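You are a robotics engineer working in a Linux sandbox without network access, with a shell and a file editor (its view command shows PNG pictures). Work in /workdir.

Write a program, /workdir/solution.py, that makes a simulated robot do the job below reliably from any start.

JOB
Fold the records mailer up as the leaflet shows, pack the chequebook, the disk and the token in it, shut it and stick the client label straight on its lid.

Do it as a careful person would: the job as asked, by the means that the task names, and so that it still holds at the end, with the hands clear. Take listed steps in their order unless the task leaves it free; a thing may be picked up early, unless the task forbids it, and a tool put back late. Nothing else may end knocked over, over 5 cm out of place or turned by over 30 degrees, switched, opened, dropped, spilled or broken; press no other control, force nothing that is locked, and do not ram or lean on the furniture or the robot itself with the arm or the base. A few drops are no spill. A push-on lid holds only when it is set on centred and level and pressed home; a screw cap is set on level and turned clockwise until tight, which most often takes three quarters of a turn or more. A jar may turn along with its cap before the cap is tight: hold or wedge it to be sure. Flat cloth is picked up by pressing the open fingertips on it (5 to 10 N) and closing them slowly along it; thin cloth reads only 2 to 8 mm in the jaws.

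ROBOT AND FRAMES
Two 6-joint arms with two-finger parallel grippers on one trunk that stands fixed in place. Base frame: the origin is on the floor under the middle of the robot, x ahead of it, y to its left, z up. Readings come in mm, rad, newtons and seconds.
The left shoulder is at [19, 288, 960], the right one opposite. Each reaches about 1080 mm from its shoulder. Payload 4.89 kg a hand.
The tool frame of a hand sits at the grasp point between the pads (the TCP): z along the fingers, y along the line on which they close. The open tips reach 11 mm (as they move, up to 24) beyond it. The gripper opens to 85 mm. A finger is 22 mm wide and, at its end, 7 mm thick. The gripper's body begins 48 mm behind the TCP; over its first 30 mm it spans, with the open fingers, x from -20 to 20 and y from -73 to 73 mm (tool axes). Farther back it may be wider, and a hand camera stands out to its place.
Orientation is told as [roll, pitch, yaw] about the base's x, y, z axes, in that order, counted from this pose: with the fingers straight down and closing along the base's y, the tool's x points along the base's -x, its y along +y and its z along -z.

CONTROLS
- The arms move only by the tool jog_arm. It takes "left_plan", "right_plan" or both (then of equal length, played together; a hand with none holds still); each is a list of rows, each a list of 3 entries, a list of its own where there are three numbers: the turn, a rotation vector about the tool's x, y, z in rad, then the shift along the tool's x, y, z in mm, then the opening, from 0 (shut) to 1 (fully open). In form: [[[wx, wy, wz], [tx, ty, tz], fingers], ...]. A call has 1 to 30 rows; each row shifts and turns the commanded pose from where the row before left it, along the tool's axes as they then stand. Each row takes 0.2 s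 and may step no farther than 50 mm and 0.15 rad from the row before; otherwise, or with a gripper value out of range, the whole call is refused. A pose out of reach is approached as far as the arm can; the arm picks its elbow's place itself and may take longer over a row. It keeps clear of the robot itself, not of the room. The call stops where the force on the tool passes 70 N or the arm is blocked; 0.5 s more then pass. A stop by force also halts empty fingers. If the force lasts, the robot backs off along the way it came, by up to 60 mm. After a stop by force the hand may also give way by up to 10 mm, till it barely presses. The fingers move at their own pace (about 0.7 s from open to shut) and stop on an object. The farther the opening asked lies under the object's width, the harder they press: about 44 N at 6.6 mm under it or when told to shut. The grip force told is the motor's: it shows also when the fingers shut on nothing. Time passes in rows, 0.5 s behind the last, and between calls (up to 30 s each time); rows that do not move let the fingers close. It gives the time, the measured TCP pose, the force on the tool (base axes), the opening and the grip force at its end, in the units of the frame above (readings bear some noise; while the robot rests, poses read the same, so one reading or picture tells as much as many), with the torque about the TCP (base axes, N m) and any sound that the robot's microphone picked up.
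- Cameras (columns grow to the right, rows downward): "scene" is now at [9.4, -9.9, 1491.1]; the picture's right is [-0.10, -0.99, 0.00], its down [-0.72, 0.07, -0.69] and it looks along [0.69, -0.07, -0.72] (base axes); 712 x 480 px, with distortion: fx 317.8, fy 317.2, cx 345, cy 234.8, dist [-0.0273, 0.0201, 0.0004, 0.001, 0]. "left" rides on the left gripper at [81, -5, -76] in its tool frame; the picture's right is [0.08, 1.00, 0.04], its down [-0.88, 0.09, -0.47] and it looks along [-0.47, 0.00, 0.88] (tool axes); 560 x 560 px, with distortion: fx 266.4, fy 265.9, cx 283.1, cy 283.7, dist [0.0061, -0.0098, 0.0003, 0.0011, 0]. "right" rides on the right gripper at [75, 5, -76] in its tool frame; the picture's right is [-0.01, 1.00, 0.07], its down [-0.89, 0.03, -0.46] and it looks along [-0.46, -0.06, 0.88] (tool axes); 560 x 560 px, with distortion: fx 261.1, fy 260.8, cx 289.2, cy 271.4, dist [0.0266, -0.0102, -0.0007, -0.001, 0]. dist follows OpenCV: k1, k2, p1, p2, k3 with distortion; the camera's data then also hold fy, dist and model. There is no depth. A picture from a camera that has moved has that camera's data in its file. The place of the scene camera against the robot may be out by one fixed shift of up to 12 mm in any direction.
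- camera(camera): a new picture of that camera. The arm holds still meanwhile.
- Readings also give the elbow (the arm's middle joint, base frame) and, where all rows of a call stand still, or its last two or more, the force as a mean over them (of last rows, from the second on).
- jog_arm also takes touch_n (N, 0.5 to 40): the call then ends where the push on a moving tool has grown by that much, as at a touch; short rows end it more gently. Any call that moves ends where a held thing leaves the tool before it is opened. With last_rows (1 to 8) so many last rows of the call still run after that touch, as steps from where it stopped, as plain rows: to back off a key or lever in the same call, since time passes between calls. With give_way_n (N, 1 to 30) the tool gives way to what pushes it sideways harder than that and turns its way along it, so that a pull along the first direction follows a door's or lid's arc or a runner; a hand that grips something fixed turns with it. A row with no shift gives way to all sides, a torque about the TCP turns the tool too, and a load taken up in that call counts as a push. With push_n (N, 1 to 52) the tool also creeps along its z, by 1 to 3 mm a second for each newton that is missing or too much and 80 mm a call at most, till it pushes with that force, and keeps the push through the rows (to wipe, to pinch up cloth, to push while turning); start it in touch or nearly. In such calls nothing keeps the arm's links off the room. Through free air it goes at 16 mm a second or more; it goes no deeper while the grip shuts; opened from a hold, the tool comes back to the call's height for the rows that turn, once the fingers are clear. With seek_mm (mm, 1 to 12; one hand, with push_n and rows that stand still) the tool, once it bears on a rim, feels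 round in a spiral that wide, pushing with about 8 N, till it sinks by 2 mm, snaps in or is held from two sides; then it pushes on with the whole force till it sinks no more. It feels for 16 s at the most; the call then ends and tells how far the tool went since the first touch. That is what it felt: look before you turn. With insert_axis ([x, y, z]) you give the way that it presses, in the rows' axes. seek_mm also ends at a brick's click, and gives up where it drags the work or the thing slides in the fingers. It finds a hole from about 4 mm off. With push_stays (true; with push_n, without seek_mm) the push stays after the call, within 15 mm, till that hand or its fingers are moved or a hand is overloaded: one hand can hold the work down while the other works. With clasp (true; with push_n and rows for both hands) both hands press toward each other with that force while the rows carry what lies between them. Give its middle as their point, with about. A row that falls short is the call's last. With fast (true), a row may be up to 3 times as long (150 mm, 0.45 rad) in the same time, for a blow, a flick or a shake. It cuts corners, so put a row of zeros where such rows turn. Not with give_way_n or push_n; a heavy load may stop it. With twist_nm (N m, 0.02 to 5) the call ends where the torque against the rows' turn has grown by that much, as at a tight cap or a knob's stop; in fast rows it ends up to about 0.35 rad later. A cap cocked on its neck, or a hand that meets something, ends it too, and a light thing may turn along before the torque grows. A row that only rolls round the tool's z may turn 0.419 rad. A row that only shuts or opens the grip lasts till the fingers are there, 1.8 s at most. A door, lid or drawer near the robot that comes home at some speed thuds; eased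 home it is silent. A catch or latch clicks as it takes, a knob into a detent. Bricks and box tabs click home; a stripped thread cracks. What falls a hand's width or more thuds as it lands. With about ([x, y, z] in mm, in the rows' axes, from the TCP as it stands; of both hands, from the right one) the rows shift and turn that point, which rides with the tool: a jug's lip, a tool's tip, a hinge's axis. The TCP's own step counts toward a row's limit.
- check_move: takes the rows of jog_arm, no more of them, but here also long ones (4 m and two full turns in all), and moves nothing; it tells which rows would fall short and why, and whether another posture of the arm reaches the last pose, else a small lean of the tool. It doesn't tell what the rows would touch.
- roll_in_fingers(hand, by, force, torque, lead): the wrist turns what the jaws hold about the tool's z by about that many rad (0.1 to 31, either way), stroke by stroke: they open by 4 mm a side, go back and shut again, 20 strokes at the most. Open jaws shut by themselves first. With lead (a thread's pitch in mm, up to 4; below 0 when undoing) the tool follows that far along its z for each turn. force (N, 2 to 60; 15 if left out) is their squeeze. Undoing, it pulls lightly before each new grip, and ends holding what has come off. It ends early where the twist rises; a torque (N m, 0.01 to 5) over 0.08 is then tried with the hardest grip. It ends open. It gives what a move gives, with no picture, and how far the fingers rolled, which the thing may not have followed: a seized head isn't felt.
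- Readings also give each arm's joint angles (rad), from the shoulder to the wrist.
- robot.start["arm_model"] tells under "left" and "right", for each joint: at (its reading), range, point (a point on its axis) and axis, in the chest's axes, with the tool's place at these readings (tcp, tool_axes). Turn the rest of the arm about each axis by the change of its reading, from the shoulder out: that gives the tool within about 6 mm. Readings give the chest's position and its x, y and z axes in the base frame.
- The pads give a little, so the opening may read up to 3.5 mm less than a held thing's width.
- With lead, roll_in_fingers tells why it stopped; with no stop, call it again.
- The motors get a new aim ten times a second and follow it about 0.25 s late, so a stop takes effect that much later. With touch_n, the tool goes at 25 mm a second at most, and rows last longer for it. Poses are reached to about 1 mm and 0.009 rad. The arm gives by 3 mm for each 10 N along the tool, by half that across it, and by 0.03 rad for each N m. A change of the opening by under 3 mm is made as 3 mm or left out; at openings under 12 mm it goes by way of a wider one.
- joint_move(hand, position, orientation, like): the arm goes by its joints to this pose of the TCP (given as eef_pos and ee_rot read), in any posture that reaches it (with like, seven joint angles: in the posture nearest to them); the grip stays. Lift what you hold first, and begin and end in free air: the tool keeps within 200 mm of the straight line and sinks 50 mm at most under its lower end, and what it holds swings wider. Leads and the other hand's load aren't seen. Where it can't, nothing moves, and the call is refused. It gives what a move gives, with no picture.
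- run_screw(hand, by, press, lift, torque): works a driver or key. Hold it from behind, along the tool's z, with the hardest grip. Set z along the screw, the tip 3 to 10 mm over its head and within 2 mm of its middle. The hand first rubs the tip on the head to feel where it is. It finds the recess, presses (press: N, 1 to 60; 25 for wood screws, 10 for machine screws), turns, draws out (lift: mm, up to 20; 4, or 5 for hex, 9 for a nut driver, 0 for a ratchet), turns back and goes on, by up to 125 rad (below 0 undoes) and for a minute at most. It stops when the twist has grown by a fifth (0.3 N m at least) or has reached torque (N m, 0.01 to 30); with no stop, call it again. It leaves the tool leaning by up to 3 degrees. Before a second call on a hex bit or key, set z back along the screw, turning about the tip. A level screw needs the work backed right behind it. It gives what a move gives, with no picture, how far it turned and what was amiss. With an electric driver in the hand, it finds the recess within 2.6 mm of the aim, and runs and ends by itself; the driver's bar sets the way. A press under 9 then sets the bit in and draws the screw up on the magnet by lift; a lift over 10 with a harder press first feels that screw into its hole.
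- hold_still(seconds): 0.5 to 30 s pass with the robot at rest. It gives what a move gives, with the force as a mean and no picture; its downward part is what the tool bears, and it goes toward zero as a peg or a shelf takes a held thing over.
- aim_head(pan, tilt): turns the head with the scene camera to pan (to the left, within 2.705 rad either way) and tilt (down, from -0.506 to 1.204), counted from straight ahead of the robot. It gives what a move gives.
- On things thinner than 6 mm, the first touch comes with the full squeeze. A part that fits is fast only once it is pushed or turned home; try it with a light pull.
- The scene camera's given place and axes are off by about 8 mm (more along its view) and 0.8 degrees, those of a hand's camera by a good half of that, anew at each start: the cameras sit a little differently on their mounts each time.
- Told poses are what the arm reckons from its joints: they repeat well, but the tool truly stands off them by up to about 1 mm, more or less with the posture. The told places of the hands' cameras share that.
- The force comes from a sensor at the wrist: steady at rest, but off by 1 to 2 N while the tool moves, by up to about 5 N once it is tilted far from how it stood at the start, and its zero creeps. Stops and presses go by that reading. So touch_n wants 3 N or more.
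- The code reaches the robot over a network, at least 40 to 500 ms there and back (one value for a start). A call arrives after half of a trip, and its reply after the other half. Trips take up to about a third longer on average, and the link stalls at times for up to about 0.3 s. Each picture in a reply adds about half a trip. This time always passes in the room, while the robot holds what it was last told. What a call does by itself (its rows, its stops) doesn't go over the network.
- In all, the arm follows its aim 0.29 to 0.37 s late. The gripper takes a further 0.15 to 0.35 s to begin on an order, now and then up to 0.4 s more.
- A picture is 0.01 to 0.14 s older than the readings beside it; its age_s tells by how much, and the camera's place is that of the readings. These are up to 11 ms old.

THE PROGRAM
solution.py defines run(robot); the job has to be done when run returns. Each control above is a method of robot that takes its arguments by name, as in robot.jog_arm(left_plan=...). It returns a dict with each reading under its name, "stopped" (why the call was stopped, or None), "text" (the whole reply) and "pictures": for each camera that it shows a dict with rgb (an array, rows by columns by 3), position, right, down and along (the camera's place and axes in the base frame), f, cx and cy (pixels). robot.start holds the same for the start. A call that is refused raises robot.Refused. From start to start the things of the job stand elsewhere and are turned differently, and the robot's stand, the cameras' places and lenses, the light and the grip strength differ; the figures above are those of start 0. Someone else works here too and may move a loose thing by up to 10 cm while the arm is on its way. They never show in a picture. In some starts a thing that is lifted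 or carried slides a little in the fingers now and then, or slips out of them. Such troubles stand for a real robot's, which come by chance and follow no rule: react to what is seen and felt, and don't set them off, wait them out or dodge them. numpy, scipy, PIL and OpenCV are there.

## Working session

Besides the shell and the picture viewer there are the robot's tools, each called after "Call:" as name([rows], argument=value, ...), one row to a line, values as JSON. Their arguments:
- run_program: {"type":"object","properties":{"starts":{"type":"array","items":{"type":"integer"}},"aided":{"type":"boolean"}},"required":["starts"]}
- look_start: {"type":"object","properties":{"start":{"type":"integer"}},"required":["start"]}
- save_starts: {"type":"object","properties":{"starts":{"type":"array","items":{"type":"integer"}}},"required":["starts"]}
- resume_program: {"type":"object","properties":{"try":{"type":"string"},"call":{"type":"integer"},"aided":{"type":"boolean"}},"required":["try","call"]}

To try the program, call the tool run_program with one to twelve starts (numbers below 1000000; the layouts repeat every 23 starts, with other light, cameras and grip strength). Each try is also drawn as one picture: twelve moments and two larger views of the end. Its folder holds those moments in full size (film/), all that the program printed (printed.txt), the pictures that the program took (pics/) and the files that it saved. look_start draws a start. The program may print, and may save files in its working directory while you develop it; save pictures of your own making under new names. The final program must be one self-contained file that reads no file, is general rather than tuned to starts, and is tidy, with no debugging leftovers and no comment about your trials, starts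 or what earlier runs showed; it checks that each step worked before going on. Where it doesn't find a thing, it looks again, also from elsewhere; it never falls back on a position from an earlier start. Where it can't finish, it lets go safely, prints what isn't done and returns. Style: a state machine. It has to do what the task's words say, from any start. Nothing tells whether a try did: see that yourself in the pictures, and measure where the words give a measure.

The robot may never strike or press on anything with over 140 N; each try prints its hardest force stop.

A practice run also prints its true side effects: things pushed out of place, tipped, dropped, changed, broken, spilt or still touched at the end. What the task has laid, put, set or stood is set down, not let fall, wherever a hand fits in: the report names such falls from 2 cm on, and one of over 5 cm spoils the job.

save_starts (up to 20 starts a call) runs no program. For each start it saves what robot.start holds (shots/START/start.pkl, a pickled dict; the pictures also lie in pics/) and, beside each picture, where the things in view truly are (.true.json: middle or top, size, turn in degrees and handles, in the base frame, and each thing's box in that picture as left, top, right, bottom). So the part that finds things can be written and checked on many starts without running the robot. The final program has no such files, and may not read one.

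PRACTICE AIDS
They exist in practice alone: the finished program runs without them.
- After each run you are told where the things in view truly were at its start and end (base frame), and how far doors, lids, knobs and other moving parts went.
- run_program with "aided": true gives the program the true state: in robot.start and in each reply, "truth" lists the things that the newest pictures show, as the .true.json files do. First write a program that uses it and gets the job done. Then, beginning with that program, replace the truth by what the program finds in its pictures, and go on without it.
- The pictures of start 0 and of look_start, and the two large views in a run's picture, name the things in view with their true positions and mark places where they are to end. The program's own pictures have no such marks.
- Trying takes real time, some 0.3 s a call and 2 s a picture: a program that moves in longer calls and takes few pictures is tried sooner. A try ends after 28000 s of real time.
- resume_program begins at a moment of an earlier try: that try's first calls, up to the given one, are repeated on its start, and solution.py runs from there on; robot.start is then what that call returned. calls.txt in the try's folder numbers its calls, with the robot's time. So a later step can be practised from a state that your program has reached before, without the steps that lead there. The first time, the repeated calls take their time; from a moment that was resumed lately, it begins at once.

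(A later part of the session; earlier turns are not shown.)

```bash
cd /workdir && sed -n 420,850p src/e_job.py
```

```text
        return 'fold_left_ears'

    def fold_left_ears(self):
        self.fold_ears('left')
        self.stand_by('left')
        seen = self.look({'left front ear': 88, 'left back ear': 88, 'back wall': 66, 'front wall': 80}).values
        self.folds['back wall'] = seen['back wall']
        return 'square_walls'

    def square_walls(self):
        """Pinch the left back ear and turn it down to the floor, which stands the back wall upright."""
        arms = self.arms

        def on_ear(wall):
            return turn(X, wall - 90, (0, 59, 1.5)) @ turn(Z, -7, (-87.5, 59, 0)) @ tool((-87.5, 32, 28), (0, -20), -Y, 3)

        def resistance():
            lever = arms.pose('left')[:3, 3] - apply(self.box, (0, 59, 1.5))
            return -(arms.moment('left') + np.cross(lever, arms.force('left')) / 1000) @ self.box[:3, 0]
        sagged = np.clip(self.folds['back wall'], 62, 74)
        self.reach('left', shift(0, 0, 55) @ on_ear(sagged), 38, height=150)
        require(not self.stroke('left', [on_ear(sagged)], step=5, touch_n=8), 'the fingers have not got round the ear')
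        self.pinch('left', 'left back ear')
        self.stroke('right', [self.on_front_wall('right', 90)])
        arms.grip('right', 25)
        felt = []
        for wall in np.arange(sagged + 5, 110, 3):
            self.stroke('left', [on_ear(wall)])
            felt.append(resistance())
            if felt[-1] > np.median(felt) + 0.35:
                break
        self.stroke('left', [shift(0, 0, -3) @ on_ear(wall - 4)])
        require(self.look({'back wall': 90, 'front wall': 88}).values['back wall'] > 82, 'the back wall does not stand upright')
        return 'roll_right_wall'

    def raise_flat_side(self, hand):
        """Tip the box to get under its side, stand that up and lay it over the ears."""
        s, holder = SIDE[hand], OTHER[hand]
        held = inv(self.box) @ self.arms.pose(holder)
        self.stroke(holder, [turn(Y, -s * 8, (-s * 91, 0, 0)) @ held])
        under = [tool((s * x, 0, z), (s * 48, 0), -Y) for x, z in ((255, 9), (226, 9), (222, 20))]
        self.reach(hand, under[0])
        self.stroke(hand, under)
        self.stroke(holder, [shift(0, 0, -3) @ held])
        if not self.locked:
            self.look(side_folds(hand, (11, 6, 5)))
        way = []
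        for a, gap in [(16, 0), (24, 0)] + [(34, gap) for gap in range(0, 81, 8)] + [(a, 80) for a in range(42, 91, 8)]:
            way += [gap, self.side_push(s, (a, 9, 9), np.interp(a, (34, 90), (54, 56)), np.interp(a, (50, 90), (48, 36)), gap)]
        self.stroke(hand, way)
        self.folds.update(side_folds(hand, SIDE_REST))
        self.stroke(hand, [self.side_push(s, (90, a, 9), 56 - a / 20, 36, 80) for a in range(21, 82, 12)], step=10)

    def raise_creased_side(self, hand):
        """Stand a side that has sprung open up again, and open the jaws over its top."""
        s = SIDE[hand]

        def finger(x, z, gap=0):
            return tool((s * x, 0, z), (s * 48, 0), -Y, gap, (0, -s * gap / 2))
        self.reach(hand, finger(195, 9))
        self.stroke(hand, [finger(160, 9), finger(138, 30), finger(118, 56)], step=10)
        self.stroke(hand, [w for gap in range(0, 81, 5) for w in (gap, finger(118, 56, gap))])

    def roll_over(self, hand):
        """Bring a side between the jaws, and shut them on it so that it doubles over the ears."""
        s = SIDE[hand]
        if self.folds[f'{hand} wall top'] < SIDE_REST[1]:
            self.raise_flat_side(hand)
        else:
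            self.raise_creased_side(hand)
        way = []
        for a in range(3, 85, 3):
            top = np.interp(a, (20, 65), (90, 58))
            dx, _, dz = self.side_point(s, (90, top, 90 + a - top), 52 - a / 20)[0] - (s * 92.5, 0, 27)
            way += self.round_wall(s, np.hypot(dx, dz), np.degrees(np.arctan(-dz / dx)))
        self.arms.clicks = 0
        self.stroke(hand, way + self.round_wall(s, 13.5), rest=2)
        self.free_tabs(hand)

    def round_wall(self, s, gap, lean=0):
        """Opening and pose with the outer fingertip on the outer wall."""
        return [gap, tool((s * 92.5, 0, 25), (lean, 0), -Y, gap, (0, -s * gap / 2))]

    def free_tabs(self, hand):
        """Squeeze the wall flat. Rock the jaws up where its tabs drag on the base, and down where its end props them open."""
        s = SIDE[hand]
        for _ in range(7):
            self.stroke(hand, [0, self.round_wall(s, self.arms.opening(hand) - 2)[1]], rest=3)
            gap = self.arms.opening(hand)
            if gap < 11.5:
                self.stroke(hand, self.round_wall(s, 13.5), rest=2)
                return
            self.stroke(hand, [self.round_wall(s, gap, s * np.interp(gap, (8, 15, 31, 35), (0, 9, 9, -16)))[1]], rest=2)
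        raise Trouble(f'the {hand} inner wall does not come down')

    def press_tabs_home(self, hand):
        """The other hand presses on the rolled wall while the jaws round it bring the tabs to their slots."""
        s, other, arms = SIDE[hand], OTHER[hand], self.arms

        def presser(x, y, z):
            return touching((s * x, y, z), Z, (-s * 48, -31), (s * 0.63, -0.73, 0.27))
        self.reach(other, presser(10, -60, 100))
        self.stroke(other, [presser(50, -52, 88), presser(88, -45, 80)])
        unloaded = arms.force(other)[2]
        arms.feel_down(other, 16)
        resting = arms.pose(other)
        for force, squeeze in ((36, 0), (44, 8), (50, 0), (52, 6), (55, 0), (55, 9)):
            self.stroke(hand, [squeeze, self.round_wall(s, 10)[1]], rest=3)
            require(arms.opening(hand) > 7.5, f'the {hand} wall is not doubled in the jaws')
            for _ in range(2):
                arms.nudge(other, np.clip((arms.force(other)[2] - unloaded - force) / ARM_STIFFNESS, -16, 0) * Z, step=4)
            clicked = arms.clicks >= 2
            self.stroke(hand, [13, self.round_wall(s, 11)[1]], rest=3)
            if clicked:
                break
            arms.stroke(other, [resting], step=6)
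        self.stroke(hand, [8, self.round_wall(s, 10)[1]], rest=1)
        arms.nudge(other, 36 * Z)
        self.reach(other, presser(10, -60, 100), height=0)
        if arms.clicks < 2:
            self.hold_base(other, (-s * 30, -10), (-s * 16, 0), -s * X)    # or the wall upsets the box as it springs open
            arms.grip(hand, 70)
            raise Trouble(f'the tabs of the {hand} wall have not clicked home')
        rolled = {'front wall': 90, 'back wall': 90, f'{hand} front ear': 90, f'{hand} back ear': 90, **side_folds(hand, (90, 86, 94))}
        self.folds.update(rolled)
        self.locked.update(rolled)

    def roll_right_wall(self):
        self.roll_over('right')
        return 'lock_right_wall'

    def lock_right_wall(self):
        self.arms.nudge('left', 4 * Z)
        self.arms.grip('left', 25)
        self.press_tabs_home('right')
        return 'roll_left_wall'

    def take_right_wall(self):
        self.reach('right', shift(12, 0, 0) @ self.round_wall(1, 34)[1], 34)
        self.stroke('right', [0, self.round_wall(1, 10)[1]], rest=2)
        require(7.5 < self.arms.opening('right') < 13, 'the right wall is not in the jaws')
        return 'roll_left_wall'

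    def roll_left_wall(self):
        self.roll_over('left')
        return 'lock_left_wall'

    def lock_left_wall(self):
        self.arms.grip('right', 25)
        self.press_tabs_home('left')
        self.arms.grip('left', 25)
        self.stand_by('right')
        return 'seat_walls'

    def hold_wall(self, hand, x=87, y=-15, force=24):
        """Hold the box down with the fingertips' edge across the top of a side wall."""
        s = SIDE[hand]
        self.reach(hand, touching((s * x, y, 77), Z, (s * 26.6, -40.9), (s * 0.87, 0.5, 0)))
        self.arms.press(hand, force)

    def seat_walls(self):
        for hand in HANDS:
            self.hold_wall(hand, 85, 0, 40)
            self.stand_by(hand)
        return 'fold_wings'

    def fold_wing(self, hand):
        """Crease a wing while the other hand pinches the far corner of the lid."""
        s, holder, lid = SIDE[hand], OTHER[hand], lid_frame(LID_REST)
        corner = lid @ tool((-s * 56, 0, 101), (-s * 38, 0), -s * X, 3)
        off_corner = corner @ shift(0, 0, -65)

        def push(angle):
            wing = lid @ turn(Z, -s * angle, (s * 79.3, 0, 0))
            lean = (s * 45, np.interp(angle, (0, 150), (10, -12)))
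            return touching(apply(wing, (s * 123, 1.5, 66)), wing[:3, 1], lean, s * X)
        self.reach(holder, off_corner, 60, 0)
        self.stroke(holder, [corner])
        self.pinch(holder, 'lid')
        self.reach(hand, shift(s * 50, 0, 0) @ push(-15), height=0)
        self.stroke(hand, [push(a) for a in range(-15, 166, 15)], rest=2)
        self.stroke(hand, [push(a) for a in (135, 105, 70)] + [shift(s * 50, 0, 0) @ push(70)])
        self.arms.grip(holder, 30)
        self.stroke(holder, [off_corner])
        self.stand_by(holder)
        self.stand_by(hand)

    def fold_wings(self):
        self.look()
        for hand in HANDS:
            if not self.folds[hand + ' wing']:
                self.fold_wing(hand)
                self.look({hand + ' wing': 85})
        return 'fold_tuck_flap'

    def fold_tuck_flap(self):
        hand = self.nearer_hand()
        s = SIDE[hand]

        def on_flap(lid, flap, off=0):
            return flap_frame(lid, flap) @ tool((s * 15, 0, 42), (s * 20, 0), s * X, 3) @ shift(0, 0, -off)
        self.hold_wall(OTHER[hand])
        self.reach(hand, on_flap(LID_REST, 0, 45), 70, 290)
        self.stroke(hand, [on_flap(LID_REST, 0)])
        self.pinch(hand, 'tuck flap')
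        self.stroke(hand, [on_flap(np.interp(a, (0, 130), (LID_REST, -55)), a) for a in range(10, 131, 10)], rest=1)
        self.stroke(hand, [on_flap(-45, 110), on_flap(-35, 90), on_flap(-26, 70)])
        self.arms.grip(hand, 40)
        self.stroke(hand, [on_flap(-26, 70, 60)])
        self.stand_by(hand)
        self.stand_by(OTHER[hand])
        self.look({'lid': -25, 'tuck flap': 67})
        self.to_do.remove('fold the mailer')
        return 'pack'

    # ---- packing and shutting

    def item_in_hand(self, hand, name):
        tips = self.arms.tips(hand)
        return self.eyes.item(self.eyes.shot(hand), name, level(*tips - 1.5 * Z, yaw_of(self.arms.pose(hand))), (180, 140))

    def put_in(self, hand, name, floor):
        """Carry the item low to the box, lift it over the front wall and set it on what lies there."""
        arms = self.arms

        def holding(y, height):
            return self.box @ tool((0, y, height), camera=-Y, gap=arms.opening(hand))
        if (inv(self.box) @ arms.pose(hand))[1, 3] < -125:
            self.over(hand, holding(-135, 26), 47, step=CARRY_STEP)
        for _ in range(3):
            self.over(hand, holding(0, 84), 104, step=CARRY_STEP)
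            item = self.item_in_hand(hand, name)
            if item:
                arms.nudge(hand, (self.box - place_of(item))[:3, 3] * (1, 1, 0))
            if arms.feel_down(hand, 90 - floor) and apply(inv(self.box), arms.tips(hand))[2] < floor + 14:
                arms.release(hand, 9)
                return
        self.over(hand, holding(-150, 26), 104, step=CARRY_STEP)
        raise Trouble(f'the {name} does not go down into the mailer')

    def lies_inside(self, hand, name, floor):
        for lean in (0, 18 * SIDE[hand]):
            self.reach(hand, tool((0, -10, 30), (lean, 0), -Y, 85) @ shift(0, 0, -100), 85)
            item = self.eyes.item(self.eyes.shot(hand), name, self.box @ shift(0, 0, floor), (240, 200))
            if item and (np.abs((inv(self.box) @ place_of(item))[:2, 3]) < (70, 45)).all():
                return True
        return False

    def pack(self):
        hand = self.nearer_hand()
        self.stand_clear(OTHER[hand])
        for count, name in enumerate(ITEMS):
            floor = 3 + 16 * count
            if f'pack the {name}' not in self.to_do:
                continue
            if not (self.failures['pack'] and self.lies_inside(hand, name, floor)):
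                self.find_items(hand, [name])
                self.pick(hand, name)
                self.put_in(hand, name, floor)
                require(self.lies_inside(hand, name, floor), f'the {name} is not seen in the mailer')
            self.to_do.remove(f'pack the {name}')
        self.stand_by(hand)
        self.stand_by(OTHER[hand])
        return 'shut_lid'

    def lid_angle(self, folds=()):
        fit = self.look(folds)
        return max(range(-26, 91, 2), key=lambda lid: fit.cover({**fit.values, 'lid': lid}))

    def shut_lid(self):
        """One finger leads the tuck flap in behind the front wall, and the other takes the lid down."""
        hand, arms = self.nearer_hand(), self.arms
        s = SIDE[hand]

        def astride(lid, lift=0):
            flap = np.interp(lid, (-26, -15, 10, 40, 66, 72), (70, 85, 105, 116, 119, 104))
            edge = 7 * (lid + flap < 90)
            on_flap = apply(flap_frame(lid, flap), (0, 1.5 + lift, 31 + edge))
            _, dy, dz = apply(lid_frame(lid), (0, 1.5, 54)) - on_flap
            lean, gap = max(0, np.degrees(np.arctan2(dz, dy))), max(52, np.hypot(dy, max(0, dz)))
            return gap, tool(on_flap, (0, -lean), s * X, gap, (0, s * (gap / 2 + edge)))

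        def on_lid(lid):
            return 85, tool(apply(lid_frame(lid), (0, 1.5, 54)), (0, np.interp(lid, (72, 91), (-10, 3))), s * X, 85, (0, -s * 42.5))
        start = np.clip(self.lid_angle() - 6, -26, 56)
        gap, over_flap = astride(start, 25)
        self.reach(hand, over_flap, gap, 270)
        self.hold_wall(OTHER[hand], 94, -28)
        self.stroke(hand, [w for lid in range(start, 61, 2) for w in astride(lid)])
        self.stroke(hand, [w for lid in range(62, 73, 2) for w in astride(lid)])
        self.stroke(hand, [w for lid in range(73, 82, 2) for w in on_lid(lid)], step=4)
        self.stroke(hand, [w for lid in range(83, 92, 2) for w in on_lid(lid)], step=4)
        self.reach(hand, tool((0, -42, 95), camera=s * X), 0, 125)
        self.stroke(hand, [tool((0, -42, 71), camera=s * X)], step=5, rest=1)
        self.stand_by(hand)
        self.stand_by(OTHER[hand])
        require(self.lid_angle({'lid': 90, 'tuck flap': 88}) > 83, 'the lid has not stayed down')
        self.to_do.remove('shut the mailer')
        return 'fetch_label'

    # ---- labelling

    def find_label(self):
        """Its place on the dispenser, from two views by the right hand."""
        self.stand_clear('right')
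        near, shots = dict(values_of(self.eyes.dispenser()), droop=0), []
        for view in LABEL_VIEWS:
            shots.append(self.view('right', apply(place_of(near), (0, -20, 0)), *view))
            found = len(shots) > 1 and self.eyes.label(shots[-2:], LABEL_FREE_END, near, 90, z=5)
            if found:
                return place_of(found)
        raise Trouble('there is no label on the dispenser')

    def fetch_label(self):
        """Pinch the label's free end, aslant where the arm would not reach otherwise, and peel it off upward."""
        hand, arms = 'right', self.arms
        label = self.find_label()
        for self.slant in range(0, 41, 5):
            pinch = label @ label_pinch(LABEL_PINCH, self.slant)
            if np.linalg.norm(apply(pinch, WRIST)[:2] - arms.base[hand]) < WRIST_REACH:
                break
        self.over(hand, shift(*label[:3, 1] * -40) @ pinch, 140, 30)
        require(not arms.stroke(hand, [pinch], step=5, touch_n=8), 'the fingers have met the dispenser')
        require(arms.grip(hand, 0) < 1.5, 'the fingers have shut on more than the label')
        arms.nudge(hand, 60 * Z, step=4)
        return 'stick_label'

    def label_offset(self):
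        """How the label sits in the fingers, off where it should; the left hand's camera looks at it."""
        meant = self.arms.pose('right') @ inv(label_pinch(LABEL_PINCH, self.slant))
        for lean, distance in (((-28, -3), 115), ((-34, 10), 140)):
            self.reach('left', LABEL_PLACE @ tool((0, 15, 33), lean, -Y) @ shift(0, 0, -distance), 85, 200)
            found = self.eyes.label([self.eyes.shot('left')], LABEL, dict(values_of(meant), droop=33), 30, droop=5, z=1)
            if found:
                return inv(place_of(found)) @ place_of(values_of(meant))
        raise Trouble('the label is not in the fingers')

    def stick_label(self):
        """Lay the label on the lid, far end first; the left hand pins it while the right lets go."""
        arms, lowest = self.arms, 6 + 5 * sin(self.slant)
        offset = np.eye(4)

        def holding(height, gap=0):
            return LABEL_PLACE @ offset @ label_pinch((0, 40 - np.sqrt(65.5 ** 2 - height ** 2), height), self.slant, gap)
        self.reach('right', shift(0, 0, 12) @ holding(36), 0, 150)
        offset = self.label_offset()
        self.stroke('right', [holding(h) for h in np.linspace(36, lowest, 6)], step=4)
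        self.reach('left', LABEL_PLACE @ touching((0, 22, 8), Z, (-35, 10), -X))
        arms.press('left', 8)
        self.stroke('right', [14, holding(lowest, 14)], rest=2)
        arms.nudge('right', self.box[:3, 1] * -34, step=3)
        self.stand_by('left')
        self.stand_by('right')
        return 'press_label'

    def label_on_lid(self):
        """The label's place in the mailer's frame."""
        self.reach('right', tool((10, 20, 190), camera=-Y), 85)
        found = self.eyes.label([self.eyes.shot('right')], LABEL, dict(values_of(self.box @ LABEL_PLACE), droop=0), 50)
        require(found, 'the label is not on the lid')
        return inv(self.box) @ place_of(found)

    def press_label(self):
        label = self.label_on_lid()
        for y in (30, 10, -10, -30):
            self.reach('right', label @ tool((0, y, 8), camera=-Y, gap=30), 30, 100)
            self.arms.feel_down('right', 16, 5)
            self.arms.nudge('right', -3 * Z, step=2, rest=1)
        require(abs(yaw_of(self.label_on_lid())) < 6, 'the label is not straight')
        self.stand_by('right')
        require(self.lid_angle() > 83, 'the lid has not stayed down')
        self.to_do.remove('stick the label on')
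        return 'done'

    # ---- after a mishap

    def let_go(self):
        """Free the hand that was at work first, while the other may still hold the mailer."""
        for hand, step in product((self.arms.last_moved, OTHER[self.arms.last_moved]), (self.free_hand, self.stand_by)):
            with suppress(Trouble, self.robot.Refused):
                step(hand)

    def free_hand(self, hand):
        """Set down what it carries, open its jaws and draw it back along its fingers."""
        arms = self.arms
        arms.aim[hand] = arms.pose(hand)
        if hand in arms.carrying:
            self.set_down(hand)
        elif 1 < arms.opening(hand) < 50:
            arms.release(hand, 18 if arms.opening(hand) > 24 else 55)
        if arms.tips(hand)[2] < self.box[2, 3] + 260:
            arms.travel(hand, [arms.pose(hand) @ shift(0, 0, -60)], 10)

    def find_mailer(self):
        """See where the mailer stands now; while there is folding to do, slide it back by its front wall."""
        if self.failures['find_mailer'] % 2:
            for hand in HANDS:
                self.stand_by(hand, 35)
        wall, hand = self.look().values['front wall'], self.nearer_hand()
        distance, angle = apart(self.box, self.work_place())
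        if 'fold the mailer' in self.to_do and wall > 60 and (distance > 30 or angle > 0.17):
            self.reach(hand, self.on_front_wall(hand, wall), 30)
            self.pinch(hand, 'front wall')
            self.box = self.work_place()
            self.stroke(hand, [self.on_front_wall(hand, wall)], step=8, rad=0.05)
            self.arms.grip(hand, 25)
            self.stand_by(hand)
            self.look()
        return self.resume

    def run(self, state='find_blank'):
        while state != 'done':
            try:
                state = getattr(self, state)()
            except (Trouble, self.robot.Refused) as trouble:
                print(f'{state}: {trouble}')
                self.failures[state] += 1
                if self.box is not None:
                    self.let_go()
                if self.failures[state] >= ATTEMPTS:
                    print('Not done:', ', '.join(self.to_do))
                    return
                if state != 'find_mailer':
                    self.resume = RETRY_FROM.get(state, state)
                state = 'find_mailer' if self.folds['back wall'] > 45 else self.resume


def run(robot):
    Job(robot).run()
```

```bash
cd /workdir && cat dev/mk.py; ls dev; sed -n 1,80p dev/log*.py 2>/dev/null | head -100
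```

```text
"""mk.py [from=RUN:state] [first=state] [stop=state] [x=extra.py] [final=1]"""
import sys, glob, pickle, base64, re
def source(a):
    src = ''.join(open(f).read() for f in sorted(glob.glob('/workdir/src/[a-z]_*.py')))
    if a.get('final'): return src
    if 'x' in a: src += '\n' + open('/workdir/dev/' + a['x']).read()
    saved, call = '', 0
    if 'from' in a:
        run, st = a['from'].split(':'); f = glob.glob(f'/workdir/runs/{run}*/at_{st}.pkl'); f = sorted(f, key=len)[0]
        raw = open(f, 'rb').read(); saved = base64.b64encode(raw).decode(); call = pickle.loads(raw)['call']
        print('resume', f.split('/')[3], 'call', call)
    states = sorted((set(re.findall(r"return '(\w+)'", src)) | set(re.findall(r"^    '(\w+)': '", src, re.M)) | {'find_blank', 'find_mailer', 'take_right_wall'}) & set(re.findall(r'def (\w+)\(self\)', src)))
    return src + f"\nSAVED = {saved!r}\nCALL0 = {call}\nSTOP = {a.get('stop')!r}\nFIRST = {a.get('first')!r}\nSTATES = {states}\nQUIET = {bool(a.get('quiet'))}\n" + open('/workdir/dev/overlay.py').read()
if __name__ == '__main__':
    open('/workdir/solution.py', 'w').write(source(dict(x.split('=') for x in sys.argv[1:])))
aided_eyes.py
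common.py
dry.py
dry_stubs.py
e1.py
e10.py
e2.py
e3.py
e4.py
e5.py
e6.py
e7.py
e8.py
e9.py
ev_fold.py
ev_fold2.py
ev_fold3.py
ev_item.py
ev_item2.py
ev_item3.py
ev_lid.py
ev_mailer.py
ev_prev.py
ev_survey.py
inject.py
kin.py
layouts.py
lg.sh
lib0.py
lib1.py
lint.py
mk.py
mk_inject.py
mk_items_extra.py
mk_items_runs.py
mk_items_set.py
mont.py
overlay.py
recs.py
redo.py
redo_item.py
sheet.py
v_cols.py
v_item3.py
v_items.py
vis0.py
x1.py
x_rec.py
x_tight.py
x_view.py
x_weak.py
```

```bash
cd /workdir && cat dev/overlay.py; cat dev/lg.sh; python3 dev/mk.py stop=raise_back_wall
```

```text
# ======== practice overlay
import pickle, base64, sys, traceback
LOG = open('log.txt', 'w'); TAIL = []; say = print
def print(*a, **k):
    say(*a, **k, file=LOG, flush=True); TAIL.append(' '.join(map(str, a)))
np.set_printoptions(precision=1, suppress=True, linewidth=200)
SHORT = {'front wall': 'F', 'back wall': 'B', 'lid': 'Lid', 'tuck flap': 'Tk', 'left lid wing': 'LW', 'right lid wing': 'RW',
         'left front ear': 'LFe', 'right front ear': 'RFe', 'left back ear': 'LBe', 'right back ear': 'RBe',
         'left outer wall': 'LO', 'left wall top': 'LT', 'left inner wall': 'LI', 'right outer wall': 'RO', 'right wall top': 'RT', 'right inner wall': 'RI'}
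def wrap(a, period=360): return (a + period / 2) % period - period / 2
def truth(r): return {t['name']: t for t in r.get('truth', [])}
LOCAL = {'left front ear': (-114, -92), 'front wall': (0, -93.1), 'left wall top': (-163.5, 0), 'left outer wall': (-125.4, 0), 'left inner wall': (-200.7, 0),
         'right front ear': (114, -92), 'left lid wing': (-105, 185.6), 'right lid wing': (105, 185.6), 'left back ear': (-114, 92.2), 'right back ear': (114, 92.2),
         'right outer wall': (125.4, 0), 'back wall': (0, 93.7), 'tuck flap': (0, 273.7), 'lid': (0, 185.6), 'right wall top': (163.5, 0), 'right inner wall': (200.7, 0)}
def flat_truth(r):
    d = truth(r); m = d['records mailer']
    A = [(0, 0)]; B = [m['centre'][:2]]
    for k, v in LOCAL.items():
        t = d.get('records mailer ' + k)
        if t and abs(t['centre'][2] - m['centre'][2]) < 3: A.append(v); B.append(t['centre'][:2])
    A = np.array(A, float); B = np.array(B, float)
    a = (A - A.mean(0)) @ [1, 1j]; c = (B - B.mean(0)) @ [1, 1j]
    yaw = np.degrees(np.angle((c * a.conj()).sum())) if len(A) > 2 else m['yaw']
    z = (m['foot_top_z'][0] + m['centre'][2] - 1.5 + m['foot_top_z'][1] - 3) / 3
    return level(*(B.mean(0) - turn(Z, yaw)[:2, :2] @ A.mean(0)), z, yaw)
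STD = ('time_s', 'left_', 'right_', 'chest', 'head', 'left joints', 'right joints', 'stopped')
class Spy:
    def __init__(s, robot):
        s.r = robot; s.start = dict(robot.start); s.Refused = robot.Refused; s.n = CALL0; s.job = None; s.ang = {}; s.m = None; s.T = {}
    def __getattr__(s, name):
        def call(**kw):
            r = getattr(s.r, name)(**kw); s.n += 1
            if name == 'jog_arm' and not QUIET: s.log(r, [h for h in HANDS if h + '_plan' in kw][0])
            if name == 'camera' and not QUIET:
                s.T.update(truth(r)); c = kw['camera']; p = dict(r['pictures'][c]); p['png'] = cv2.imencode('.png', p.pop('rgb'))[1]
                pickle.dump(dict(pics={c: p}, truth=truth(r), poses={h: s.job.arms.pose(h) for h in HANDS}), open(f'pic_{s.n:03d}.pkl', 'wb'))
            return r
        return call
    def log(s, r, h):
        f = sys._getframe(); names = []
        while f:
            if isinstance(f.f_locals.get('self'), Job) and f.f_code.co_name not in ('stroke', 'run', 'over', 'reach', 'new'): names.append(f'{f.f_code.co_name[:9]}:{f.f_lineno - f.f_code.co_firstlineno}')
            f = f.f_back
        M = s.job.box if s.job.box is not None else np.eye(4)
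        T = pose(Rotation.from_euler('xyz', r[h + '_ee_rot']).as_matrix() @ np.diag([-1., 1, -1]), r[h + '_eef_pos'])
        tip = apply(inv(M) @ T, (0, 0, tip_reach(min(85, r[h + '_finger_gap'])))); F = M[:3, :3].T @ r[h + '_contact_force']
        d = truth(r); o = []
        m = d.get('records mailer')
        if m:
            q = apply(inv(M), m['centre']) - (0, 0, 1.5); t = f"M({q[0]:.0f},{q[1]:.0f},{q[2]:.0f} y{wrap(m['yaw'] - yaw_of(M)):.0f} t{m['tilt']})".replace('-0', '0')
            if t != s.m: o.append(t); s.m = t
        for k, v in SHORT.items():
            t = d.get('records mailer ' + k)
            fine = v in ('RT', 'RI', 'LT', 'LI')
            if t and abs(t['now'] - s.ang.get(v, 0)) > (0.4 if fine else 1.2): s.ang[v] = t['now']; o.append(f"{v}={t['now']:.{int(fine)}f}")
        ex = [l for l in r['text'].split('\n') if l and not l.startswith(STD)]
        print(s.n, names[0] if names else '', h[0].upper(), '%.0f,%.0f,%.0f' % tuple(tip), 'F%.0f,%.0f,%.0f' % tuple(F.round() + 0), 'g%.1f' % r[h + '_finger_gap'], *o, (r['stopped'] or '')[18:60], *[e[:90] for e in ex])
_LAST = [0, None]; _search, _refine = Shot.search, Fit.refine
def _s(self, *a):
    out = _search(self, *a); _LAST[0] = out[0]; return out
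def _r(self, *a):
    _LAST[1] = self; _ALL.append((_LAST[0], self)); del _ALL[:-3]; return _refine(self, *a)
_ALL = []; _item = Eyes.item
def _i(self, *a):
    v = _item(self, *a)
    for c, f in _ALL:
        if f.values is v: _LAST[:] = c, f
    return v
Eyes.item = _i
Shot.search, Fit.refine, Eyes.last = _s, _r, _LAST
def _spy_eyes():
    def wrap_(name, report):
        old = getattr(Eyes, name)
        def new(self, *a, **k):
            out = old(self, *a, **k)
            try: print(self.robot.n, 'EYE', name, report(self, out, *a))
            except Exception as e: print('report failed', name, repr(e))
            return out
        setattr(Eyes, name, new)
    def err(self, name, T, period=360):
        t = self.robot.T.get(name)
        return '' if not t or 'yaw' not in t else 'err %.1f %.1f %.1f y%.1f' % (*apply(inv(T), t['centre']), wrap(t['yaw'] - yaw_of(T), period))
    at = lambda self, T: 'pad %.0f %.0f %.1f y%.0f ' % (*(inv(self.pad) @ T)[:3, 3], yaw_of(inv(self.pad) @ T))
    wrap_('calibrate', lambda s, B, *a: 'z %.1f ' % B[2, 3] + err(s, 'records mailer', B @ shift(0, 0, 1.5)))
    wrap_('desk_edge', lambda s, x, *a: x)
    wrap_('mailer', lambda s, f, box, folds, loose, cams: 'match %.2f moved %.1f %.1f y%.1f ' % (f.match, *(inv(box) @ place_of(f.values))[:2, 3], yaw_of(inv(box) @ place_of(f.values))) + err(s, 'records mailer', place_of(f.values) @ shift(0, 0, 1.5)) + ''.join(' %s=%.0f' % (SHORT[c.replace('wing', 'lid wing')], f.values[c]) for c in CREASES if c in loose))
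    wrap_('item', lambda s, v, shot, name, *a: f'{name} {bool(v)} c%.2f m%.2f w%.0f ' % (s.last[0], s.last[1].match, s.last[1].values['width']) + at(s, place_of(s.last[1].values)) + err(s, name, place_of(s.last[1].values) @ shift(0, 0, 8), 180))
    wrap_('label', lambda s, v, *a: f'{bool(v)} c%.2f m%.2f droop %.0f ' % (s.last[0], s.last[1].match, s.last[1].values['droop']) + 'off %.1f %.1f %.1f y%.1f ' % (*(inv(place_of(a[2])) @ place_of(s.last[1].values))[:3, 3], s.last[1].values['yaw'] - a[2]['yaw']) + err(s, 'client label', label_frame(s.last[1].values)))
if not QUIET: _spy_eyes()
def run(robot):
    spy = Spy(robot); state = 'find_blank'
    if SAVED:
        d = pickle.loads(base64.b64decode(SAVED)); spy.start.update(d['start'])
        job = Job.__new__(Job); job.arms = Arms.__new__(Arms); job.eyes = Eyes.__new__(Eyes)
        job.__dict__.update(d['job']); job.arms.__dict__.update(d['arms']); job.eyes.__dict__.update(d['eyes'])
        job.arms.__dict__.setdefault('clicks', 0); job.arms.__dict__.setdefault('carrying', set())
        job.robot = job.arms.robot = job.eyes.robot = spy; state = FIRST or d['state']
    else:
        job = Job(spy)
    spy.job = job
    keep = lambda o, *no: {k: v for k, v in o.items() if k not in no}
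    class Stop(BaseException): pass
    def wrapped(name, fn):
        def go():
            print(f"== {name} call {spy.n} t={job.arms.reply['time_s']:.0f}")
            if not QUIET:
                a = keep(job.arms.__dict__, 'robot'); a['reply'] = keep(a['reply'], 'pictures')
                pickle.dump(dict(state=name, call=spy.n, start=keep(spy.start, 'pictures', 'truth'), job={k: v for k, v in keep(job.__dict__, 'arms', 'eyes', 'robot', 'surveyed').items() if not callable(v)},
                                 arms=a, eyes=keep(job.eyes.__dict__, 'robot', 'last')), open(f'at_{name}.pkl', 'wb'))
            if STOP and name in STOP.split(","): raise Stop
            return fn()
        return go
    for name in STATES: setattr(job, name, wrapped(name, getattr(job, name)))
    try: job.run(state)
    except Stop: pass
    except Trouble as e: print('TROUBLE', e)
    print('END', ' '.join(f'{k}={v:.0f}' for k, v in spy.ang.items()))
    say([l for l in TAIL if l.startswith('==')][-1], *[l[:150] for l in TAIL if re.match(r'TROUBLE|Not done|[a-z_]+: ', l)], sep='\n')
#!/bin/bash
# lg.sh run start from to
sed -n "/== $3/,/== $4/p" /workdir/runs/$1_start$2/log.txt | sed -E 's/(left|right) hand\): the //; s/\.0 / /' | cut -c1-${5:-130}
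```

Call:
run_program(starts=[114,120,113], aided=true)

```text
start 114: the program ran to its end; ended at 592 s after 285 calls; force stops 1, the hardest at 70 N; side effects: none; picture: runs/077_start114/film.png
truly, at the start (base frame, mm): records mailer middle [826.0, -272.0, 735.0], turned -1.0 degrees; chequebook middle [483.0, -172.0, 741.0], turned 61.0 degrees; records mailer inside top [826.0, -268.0, 736.0], turned -1.0 degrees; disk middle [523.0, -37.0, 742.0], turned 0.0 degrees; token middle [627.0, -10.0, 741.0], turned 77.0 degrees; client label middle [1079.0, -157.0, 804.0], turned -4.0 degrees; records mailer left inner wall middle [625.0, -270.0, 735.0], turned to -0.0 degrees (shut 90.0, open 0.0); records mailer left wall top middle [663.0, -271.0, 735.0], turned to -0.0 degrees (shut 90.0, open 0.0); records mailer left front ear middle [711.0, -363.0, 735.0], turned to -0.0 degrees (shut 90.0, open 0.0); records mailer left outer wall middle [701.0, -271.0, 735.0], turned to 0.0 degrees (shut 90.0, open 0.0); mailer leaflet middle [848.0, 191.0, 862.0], turned -8.0 degrees; records mailer left back ear middle [713.0, -179.0, 735.0], turned to 0.0 degrees (shut 90.0, open 0.0); records mailer left lid wing middle [723.0, -86.0, 735.0], turned to 0.0 degrees (shut 90.0, open 0.0); records mailer front wall middle [825.0, -365.0, 735.0], turned to 0.0 degrees (shut 90.0, open 0.0); records mailer tuck flap middle [829.0, 1.0, 735.0], turned to -0.0 degrees (shut 90.0, open 0.0)
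truly, at the end (base frame, mm): records mailer middle [583.0, -199.0, 748.0], turned -64.0 degrees; chequebook middle [317.0, -265.0, 737.0], turned 86.0 degrees; records mailer inside top [587.0, -197.0, 748.0], turned -64.0 degrees; disk middle [323.0, -164.0, 738.0], turned 86.0 degrees; token middle [330.0, -70.0, 737.0], turned 86.0 degrees; client label middle [1079.0, -156.0, 804.0], turned -4.0 degrees; records mailer front wall middle [508.0, -237.0, 781.0], turned to 26.0 degrees (shut 90.0, open 0.0); records mailer left front ear middle [458.0, -134.0, 780.0], turned to 0.0 degrees (shut 90.0, open 0.0); records mailer right front ear middle [559.0, -338.0, 780.0], turned to -0.0 degrees (shut 90.0, open 0.0); records mailer left outer wall middle [528.0, -87.0, 748.0], turned to 0.2 degrees (shut 90.0, open 0.0); records mailer left wall top middle [511.0, -53.0, 748.0], turned to -0.0 degrees (shut 90.0, open 0.0); records mailer left inner wall middle [494.0, -19.0, 748.0], turned to -0.0 degrees (shut 90.0, open 0.0); records mailer right outer wall middle [639.0, -311.0, 748.0], turned to 0.3 degrees (shut 90.0, open 0.0); records mailer right wall top middle [656.0, -345.0, 748.0], turned to -0.2 degrees (shut 90.0, open 0.0); records mailer right inner wall middle [673.0, -379.0, 748.0], turned to -0.1 degrees (shut 90.0, open 0.0); records mailer back wall middle [666.0, -158.0, 735.0], turned to 12.6 degrees (shut 90.0, open 0.0)
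truly, parts that move: records mailer left inner wall turns from 90 (shut) to 0 (open) degrees: -0 at the start, -0 to -0 on the way, -0 at the end; records mailer left wall top turns from 90 (shut) to 0 (open) degrees: -0 at the start, -0 to -0 on the way, -0 at the end; records mailer left front ear turns from 90 (shut) to 0 (open) degrees: -0 at the start, -0 to -0 on the way, 0 at the end; records mailer left outer wall turns from 90 (shut) to 0 (open) degrees: 0 at the start, 0 to 0.7 on the way, 0.2 at the end; records mailer left back ear turns from 90 (shut) to 0 (open) degrees: 0 at the start, 0 to 0 on the way, 0 at the end; records mailer left lid wing turns from 90 (shut) to 0 (open) degrees: 0 at the start, 0 to 0.2 on the way, 0.2 at the end; records mailer front wall turns from 90 (shut) to 0 (open) degrees: 0 at the start, 0 to 50.5 on the way, 26 at the end; records mailer tuck flap turns from 90 (shut) to 0 (open) degrees: -0 at the start, -0 to -0 on the way, -0 at the end
== break_creases call 261 t=543
break_creases: the left hand fell short of its place
fetch_blank: stopped in row 2 (right hand): the force on the tool passed its limit at 70 N (the readings are from after the stop); the commanded pose 
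break_creases: the left hand fell short of its place
break_creases: the left hand fell short of its place
break_creases: the left hand fell short of its place
break_creases: the left hand fell short of its place
break_creases: the left hand fell short of its place
Not done: fold the mailer, pack the chequebook, pack the disk, pack the token, shut the mailer, stick the label on

start 120: the program ran to its end; ended at 302 s after 147 calls; force stops 0; side effects: records is still touched; picture: runs/077_start120/film.png
truly, at the start (base frame, mm): records mailer middle [746.0, -462.0, 731.0], turned -50.0 degrees; chequebook middle [686.0, -57.0, 737.0], turned -5.0 degrees; records mailer inside top [749.0, -460.0, 732.0], turned -50.0 degrees; disk middle [545.0, -119.0, 736.0], turned 176.0 degrees; token middle [785.0, -151.0, 737.0], turned 27.0 degrees; client label middle [1008.0, -566.0, 800.0], turned -50.0 degrees; records mailer left front ear middle [602.0, -434.0, 731.0], turned to -0.0 degrees (shut 90.0, open 0.0); records mailer front wall middle [675.0, -522.0, 731.0], turned to 0.0 degrees (shut 90.0, open 0.0); records mailer left outer wall middle [665.0, -366.0, 731.0], turned to -0.0 degrees (shut 90.0, open 0.0); records mailer left wall top middle [641.0, -337.0, 731.0], turned to -0.0 degrees (shut 90.0, open 0.0); records mailer left inner wall middle [617.0, -309.0, 731.0], turned to -0.0 degrees (shut 90.0, open 0.0); records mailer right front ear middle [749.0, -609.0, 731.0], turned to -0.0 degrees (shut 90.0, open 0.0); records mailer left back ear middle [743.0, -316.0, 731.0], turned to 0.0 degrees (shut 90.0, open 0.0); records mailer left lid wing middle [820.0, -262.0, 731.0], turned to 0.0 degrees (shut 90.0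, open 0.0); blue desk pad middle [816.0, -408.0, 727.0], turned -50.0 degrees; records mailer back wall middle [818.0, -402.0, 731.0], turned to -0.0 degrees (shut 90.0, open 0.0)
truly, at the end (base frame, mm): records mailer middle [636.0, -241.0, 731.0], turned -95.0 degrees; chequebook middle [345.0, -145.0, 733.0], turned 40.0 degrees; records mailer inside top [640.0, -242.0, 732.0], turned -95.0 degrees; disk middle [421.0, -80.0, 733.0], turned -140.0 degrees; token middle [492.0, -22.0, 733.0], turned 41.0 degrees; client label middle [1008.0, -566.0, 800.0], turned -50.0 degrees; records mailer back wall middle [728.0, -249.0, 738.0], turned to 12.3 degrees (shut 90.0, open 0.0); records mailer right outer wall middle [625.0, -366.0, 731.0], turned to 0.7 degrees (shut 90.0, open 0.0); records mailer right back ear middle [717.0, -363.0, 738.0], turned to 0.1 degrees (shut 90.0, open 0.0); records mailer right wall top middle [622.0, -404.0, 732.0], turned to -0.1 degrees (shut 90.0, open 0.0); records mailer front wall middle [545.0, -233.0, 744.0], turned to 21.6 degrees (shut 90.0, open 0.0); records mailer right front ear middle [536.0, -347.0, 743.0], turned to 0.0 degrees (shut 90.0, open 0.0); records mailer right inner wall middle [618.0, -441.0, 732.0], turned to -0.1 degrees (shut 90.0, open 0.0); records mailer lid middle [818.0, -257.0, 758.0], turned to -0.3 degrees (shut 90.0, open 0.0); records mailer right lid wing middle [809.0, -362.0, 758.0], turned to 0.1 degrees (shut 90.0, open 0.0); records mailer left back ear middle [737.0, -136.0, 738.0], turned to 0.3 degrees (shut 90.0, open 0.0)
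truly, parts that move: records mailer left front ear turns from 90 (shut) to 0 (open) degrees: -0 at the start, -0 to 0.2 on the way, 0.2 at the end; records mailer front wall turns from 90 (shut) to 0 (open) degrees: 0 at the start, 0 to 48.3 on the way, 21.6 at the end; records mailer left outer wall turns from 90 (shut) to 0 (open) degrees: -0 at the start, -0 to 0.5 on the way, 0.4 at the end; records mailer left wall top turns from 90 (shut) to 0 (open) degrees: -0 at the start, -0 to -0 on the way, -0 at the end; records mailer left inner wall turns from 90 (shut) to 0 (open) degrees: -0 at the start, -0 to -0 on the way, -0 at the end; records mailer right front ear turns from 90 (shut) to 0 (open) degrees: -0 at the start, -0 to -0 on the way, 0 at the end; records mailer left back ear turns from 90 (shut) to 0 (open) degrees: 0 at the start, 0 to 0.4 on the way, 0.3 at the end; records mailer left lid wing turns from 90 (shut) to 0 (open) degrees: 0 at the start, 0 to 0.3 on the way, 0.3 at the end
== raise_back_wall call 147 t=301
clear_space: the right hand lost what it held
break_creases: the right hand lost what it held
break_creases: the right hand lost what it held

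start 113: the program ran to its end; ended at 405 s after 220 calls; force stops 0; side effects: records is still touched; picture: runs/077_start113/film.png
truly, at the start (base frame, mm): records mailer middle [729.0, -474.0, 734.0], turned -41.0 degrees; chequebook middle [610.0, -216.0, 740.0], turned -62.0 degrees; records mailer inside top [732.0, -471.0, 736.0], turned -41.0 degrees; disk middle [577.0, -84.0, 739.0], turned 129.0 degrees; token middle [681.0, -71.0, 741.0], turned -69.0 degrees; client label middle [998.0, -547.0, 803.0], turned -45.0 degrees; records mailer left front ear middle [583.0, -468.0, 734.0], turned to -0.0 degrees (shut 90.0, open 0.0); records mailer left inner wall middle [578.0, -342.0, 734.0], turned to -0.0 degrees (shut 90.0, open 0.0); records mailer left wall top middle [606.0, -366.0, 734.0], turned to -0.0 degrees (shut 90.0, open 0.0); records mailer left outer wall middle [634.0, -391.0, 734.0], turned to 0.0 degrees (shut 90.0, open 0.0); records mailer front wall middle [668.0, -544.0, 734.0], turned to 0.0 degrees (shut 90.0, open 0.0); records mailer left back ear middle [704.0, -329.0, 734.0], turned to 0.0 degrees (shut 90.0, open 0.0); records mailer back wall middle [791.0, -403.0, 734.0], turned to -0.0 degrees (shut 90.0, open 0.0); blue desk pad middle [792.0, -407.0, 731.0], turned -45.0 degrees; records mailer right front ear middle [755.0, -618.0, 734.0], turned to -0.0 degrees (shut 90.0, open 0.0)
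truly, at the end (base frame, mm): records mailer middle [599.0, -258.0, 734.0], turned -90.0 degrees; chequebook middle [301.0, -189.0, 736.0], turned 46.0 degrees; records mailer inside top [603.0, -258.0, 736.0], turned -90.0 degrees; disk middle [375.0, -114.0, 736.0], turned -134.0 degrees; token middle [440.0, -47.0, 737.0], turned -135.0 degrees; client label middle [998.0, -547.0, 803.0], turned -45.0 degrees; records mailer back wall middle [692.0, -257.0, 741.0], turned to 11.6 degrees (shut 90.0, open 0.0); records mailer right outer wall middle [600.0, -383.0, 734.0], turned to 0.7 degrees (shut 90.0, open 0.0); records mailer right back ear middle [691.0, -371.0, 741.0], turned to 0.2 degrees (shut 90.0, open 0.0); records mailer right wall top middle [600.0, -421.0, 735.0], turned to -0.0 degrees (shut 90.0, open 0.0); records mailer front wall middle [508.0, -258.0, 747.0], turned to 21.8 degrees (shut 90.0, open 0.0); records mailer right front ear middle [510.0, -372.0, 746.0], turned to 0.1 degrees (shut 90.0, open 0.0); records mailer right inner wall middle [600.0, -458.0, 735.0], turned to -0.0 degrees (shut 90.0, open 0.0); records mailer lid middle [782.0, -257.0, 759.0], turned to -0.4 degrees (shut 90.0, open 0.0); records mailer right lid wing middle [783.0, -362.0, 759.0], turned to 0.3 degrees (shut 90.0, open 0.0); records mailer left back ear middle [689.0, -143.0, 741.0], turned to 0.1 degrees (shut 90.0, open 0.0)
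truly, parts that move: records mailer left front ear turns from 90 (shut) to 0 (open) degrees: -0 at the start, -0 to 0.2 on the way, 0.2 at the end; records mailer left inner wall turns from 90 (shut) to 0 (open) degrees: -0 at the start, -0 to -0 on the way, -0 at the end; records mailer left wall top turns from 90 (shut) to 0 (open) degrees: -0 at the start, -0.1 to -0 on the way, -0.1 at the end; records mailer left outer wall turns from 90 (shut) to 0 (open) degrees: 0 at the start, 0 to 0.7 on the way, 0.3 at the end; records mailer front wall turns from 90 (shut) to 0 (open) degrees: 0 at the start, -0.1 to 49.3 on the way, 21.8 at the end; records mailer left back ear turns from 90 (shut) to 0 (open) degrees: 0 at the start, 0 to 0.1 on the way, 0.1 at the end; records mailer back wall turns from 90 (shut) to 0 (open) degrees: -0 at the start, -0.5 to 40.5 on the way, 11.6 at the end; records mailer right front ear turns from 90 (shut) to 0 (open) degrees: -0 at the start, -0 to 0.2 on the way, 0.1 at the end
== raise_back_wall call 220 t=405
fetch_blank: the right hand lost what it held
break_creases: the right hand lost what it held
break_creases: the right hand lost what it held
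break_creases: the right hand lost what it held
break_creases: the right hand lost what it held
break_creases: the right hand lost what it held
```

```bash
cd /workdir && grep -n "== break" runs/077_start114/log.txt | head -2; awk '/== fetch_blank/{n++} n==1' runs/077_start114/log.txt | cut -c1-220 | head -60; echo; awk '/== fetch_blank/{n++} n==2' runs/077_start114/log.txt | cut -c1-200 | head -16
```

```text
63:== break_creases call 60 t=131
117:== break_creases call 111 t=241
== fetch_blank call 47 t=108
48 stand_cle:3 L -310,499,303 F-1,0,0 g85.2 
49 fetch_bla:5 R -93,-1,30 F0,0,0 g55.5 
51 EYE mailer match 0.89 moved -0.5 -0.2 y0.1 err 0.7 -0.2 -0.1 y-0.5
52 take_blan:3 R -92,-0,14 F1,0,1 g55.5 M(1,0,0 y0 t0) 
53 take_blan:4 R -92,-1,7 F1,0,1 g55.5 right hand): the force on the tool changed
54 take_blan:5 R -92,-0,7 F2,0,5 g55.5 
55 take_blan:6 R -92,-0,7 F4,0,12 g36.9 
56 fetch_bla:12 R -93,-0,7 F2,-1,3 g36.9 M(-1,0,0 y0 t0) 
57 fetch_bla:12 R -93,-1,9 F0,0,0 g36.9 M(0,-1,2 y0 t0) 
58 fetch_bla:14 R -92,-1,10 F0,0,0 g36.9 M(0,-1,3 y0 t0) 
59 fetch_bla:15 R -92,-1,7 F-1,0,1 g36.9 M(1,-1,0 y0 t0) 
60 fetch_bla:18 R -90,0,9 F0,0,1 g55.5 M(0,0,0 y0 t0) 
== break_creases call 60 t=131
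61 break_cre:4 L -30,-143,9 F0,0,0 g0.0 
62 take_blan:3 R -92,-0,14 F0,0,1 g55.5 
63 take_blan:4 R -92,-0,7 F1,0,3 g55.5 right hand): the force on the tool changed
64 take_blan:5 R -92,0,7 F0,-2,6 g55.5 
65 take_blan:6 R -92,0,7 F4,-4,18 g36.9 
66 break_cre:8 R -91,21,50 F0,0,3 g36.9 M(1,17,45 y0 t45) B=42 Lid=3 
67 break_cre:9 R -92,3,22 F0,0,0 g36.9 M(0,2,15 y0 t13) B=14 Lid=0 
68 break_cre:10 R -92,3,22 F0,1,0 g36.9 
69 break_cre:11 L -30,-119,12 F-1,0,-2 g0.0 
70 break_cre:12 R -91,2,18 F0,1,1 g36.9 M(1,2,12 y0 t9) F=2 
71 break_cre:13 R -90,2,20 F0,0,1 g55.5 M(1,1,11 y1 t11) B=13 
72 hold_base:1 R 40,23,11 F-1,-1,7 g0.0 M(1,1,9 y1 t9) F=5 
73 hold_base:2 R 41,23,3 F-2,-9,33 g0.0 M(1,1,0 y0 t0) F=27 
74 hold_base:2 R 41,23,3 F-2,1,31 g0.0 
75 break_cre:16 L -30,-107,36 F0,-2,-4 g0.0 F=49 
76 break_cre:17 L -31,-142,9 F-2,-1,-2 g0.0 F=22 
77 stand_by:3 L -31,-142,120 F0,0,-2 g0.0  left hand out of reach, approached as far as the arm can: row 3 (row 3: the arm would meet
78 stand_by:3 L -35,-151,130 F0,0,-2 g85.2  left hand out of reach, approached as far as the arm can: row 1 (row 1: the arm would meet
break_creases: the left hand fell short of its place
79 free_hand:9 L -35,-151,130 F0,-1,-1 g85.2  left hand out of reach, approached as far as the arm can: row 1 (row 1: the arm would meet
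80 free_hand:9 L -35,-151,130 F0,0,-2 g85.2 M(2,0,0 y0 t0)  left hand out of reach, approached as far as the arm can: row 1 (row 1: the arm would meet
81 stand_by:3 L -35,-151,130 F0,0,-2 g85.2  left hand out of reach, approached as far as the arm can: row 1 (row 1: the arm would meet
82 stand_by:3 L -35,-151,130 F0,0,-2 g85.2  left hand out of reach, approached as far as the arm can: row 1 (row 1: the arm would meet
83 free_hand:9 R 40,20,12 F0,0,0 g0.0 M(1,2,9 y0 t9) 
84 free_hand:9 R 61,23,61 F0,0,0 g0.0 M(1,2,13 y0 t13) 
85 stand_by:3 R 154,-53,276 F-1,0,1 g84.9  right hand out of reach, approached as far as the arm can: row 10 (row 10: the arm would m
86 stand_by:3 R 154,-53,276 F0,0,1 g84.9  right hand out of reach, approached as far as the arm can: row 1 (row 1: the arm would mee

== fetch_blank call 86 t=184
87 stand_cle:3 L -413,135,305 F0,-1,1 g85.2 
88 fetch_bla:5 R -93,-1,30 F0,0,1 g54.9 
90 EYE mailer match 0.84 moved 0.6 0.7 y0.0 err 0.7 1.0 12.9 y-0.3 F=20 B=13
91 take_blan:3 R -93,-1,14 F0,0,1 g54.9 M(1,0,3 y0 t3) 
92 take_blan:4 R -93,-1,7 F0,0,2 g54.9 M(0,0,0 y0 t0) right hand): the force on the tool changed
93 take_blan:5 R -93,-1,7 F1,0,6 g54.9 
94 take_blan:6 R -93,-1,7 F-2,-1,2 g36.9 M(0,-1,0 y0 t0) right hand): the force on the tool passed  stops so far: 1, the hardest at 70 N
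fetch_blank: stopped in row 2 (right hand): the force on the tool passed its limit at 70 N (the readings are from after the stop); the commanded pose is now the measured one
95 free_hand:7 R -91,-1,9 F0,0,1 g54.9  stops so far: 1, the hardest at 70 N
96 free_hand:9 R -58,-1,60 F-1,0,1 g54.9 M(0,-1,1 y0 t1)  stops so far: 1, the hardest at 70 N
97 stand_by:3 R 169,-70,293 F0,0,1 g84.9  stops so far: 1, the hardest at 70 N
98 stand_by:3 L -171,-68,292 F-1,0,-2 g85.2  stops so far: 1, the hardest at 70 N
```

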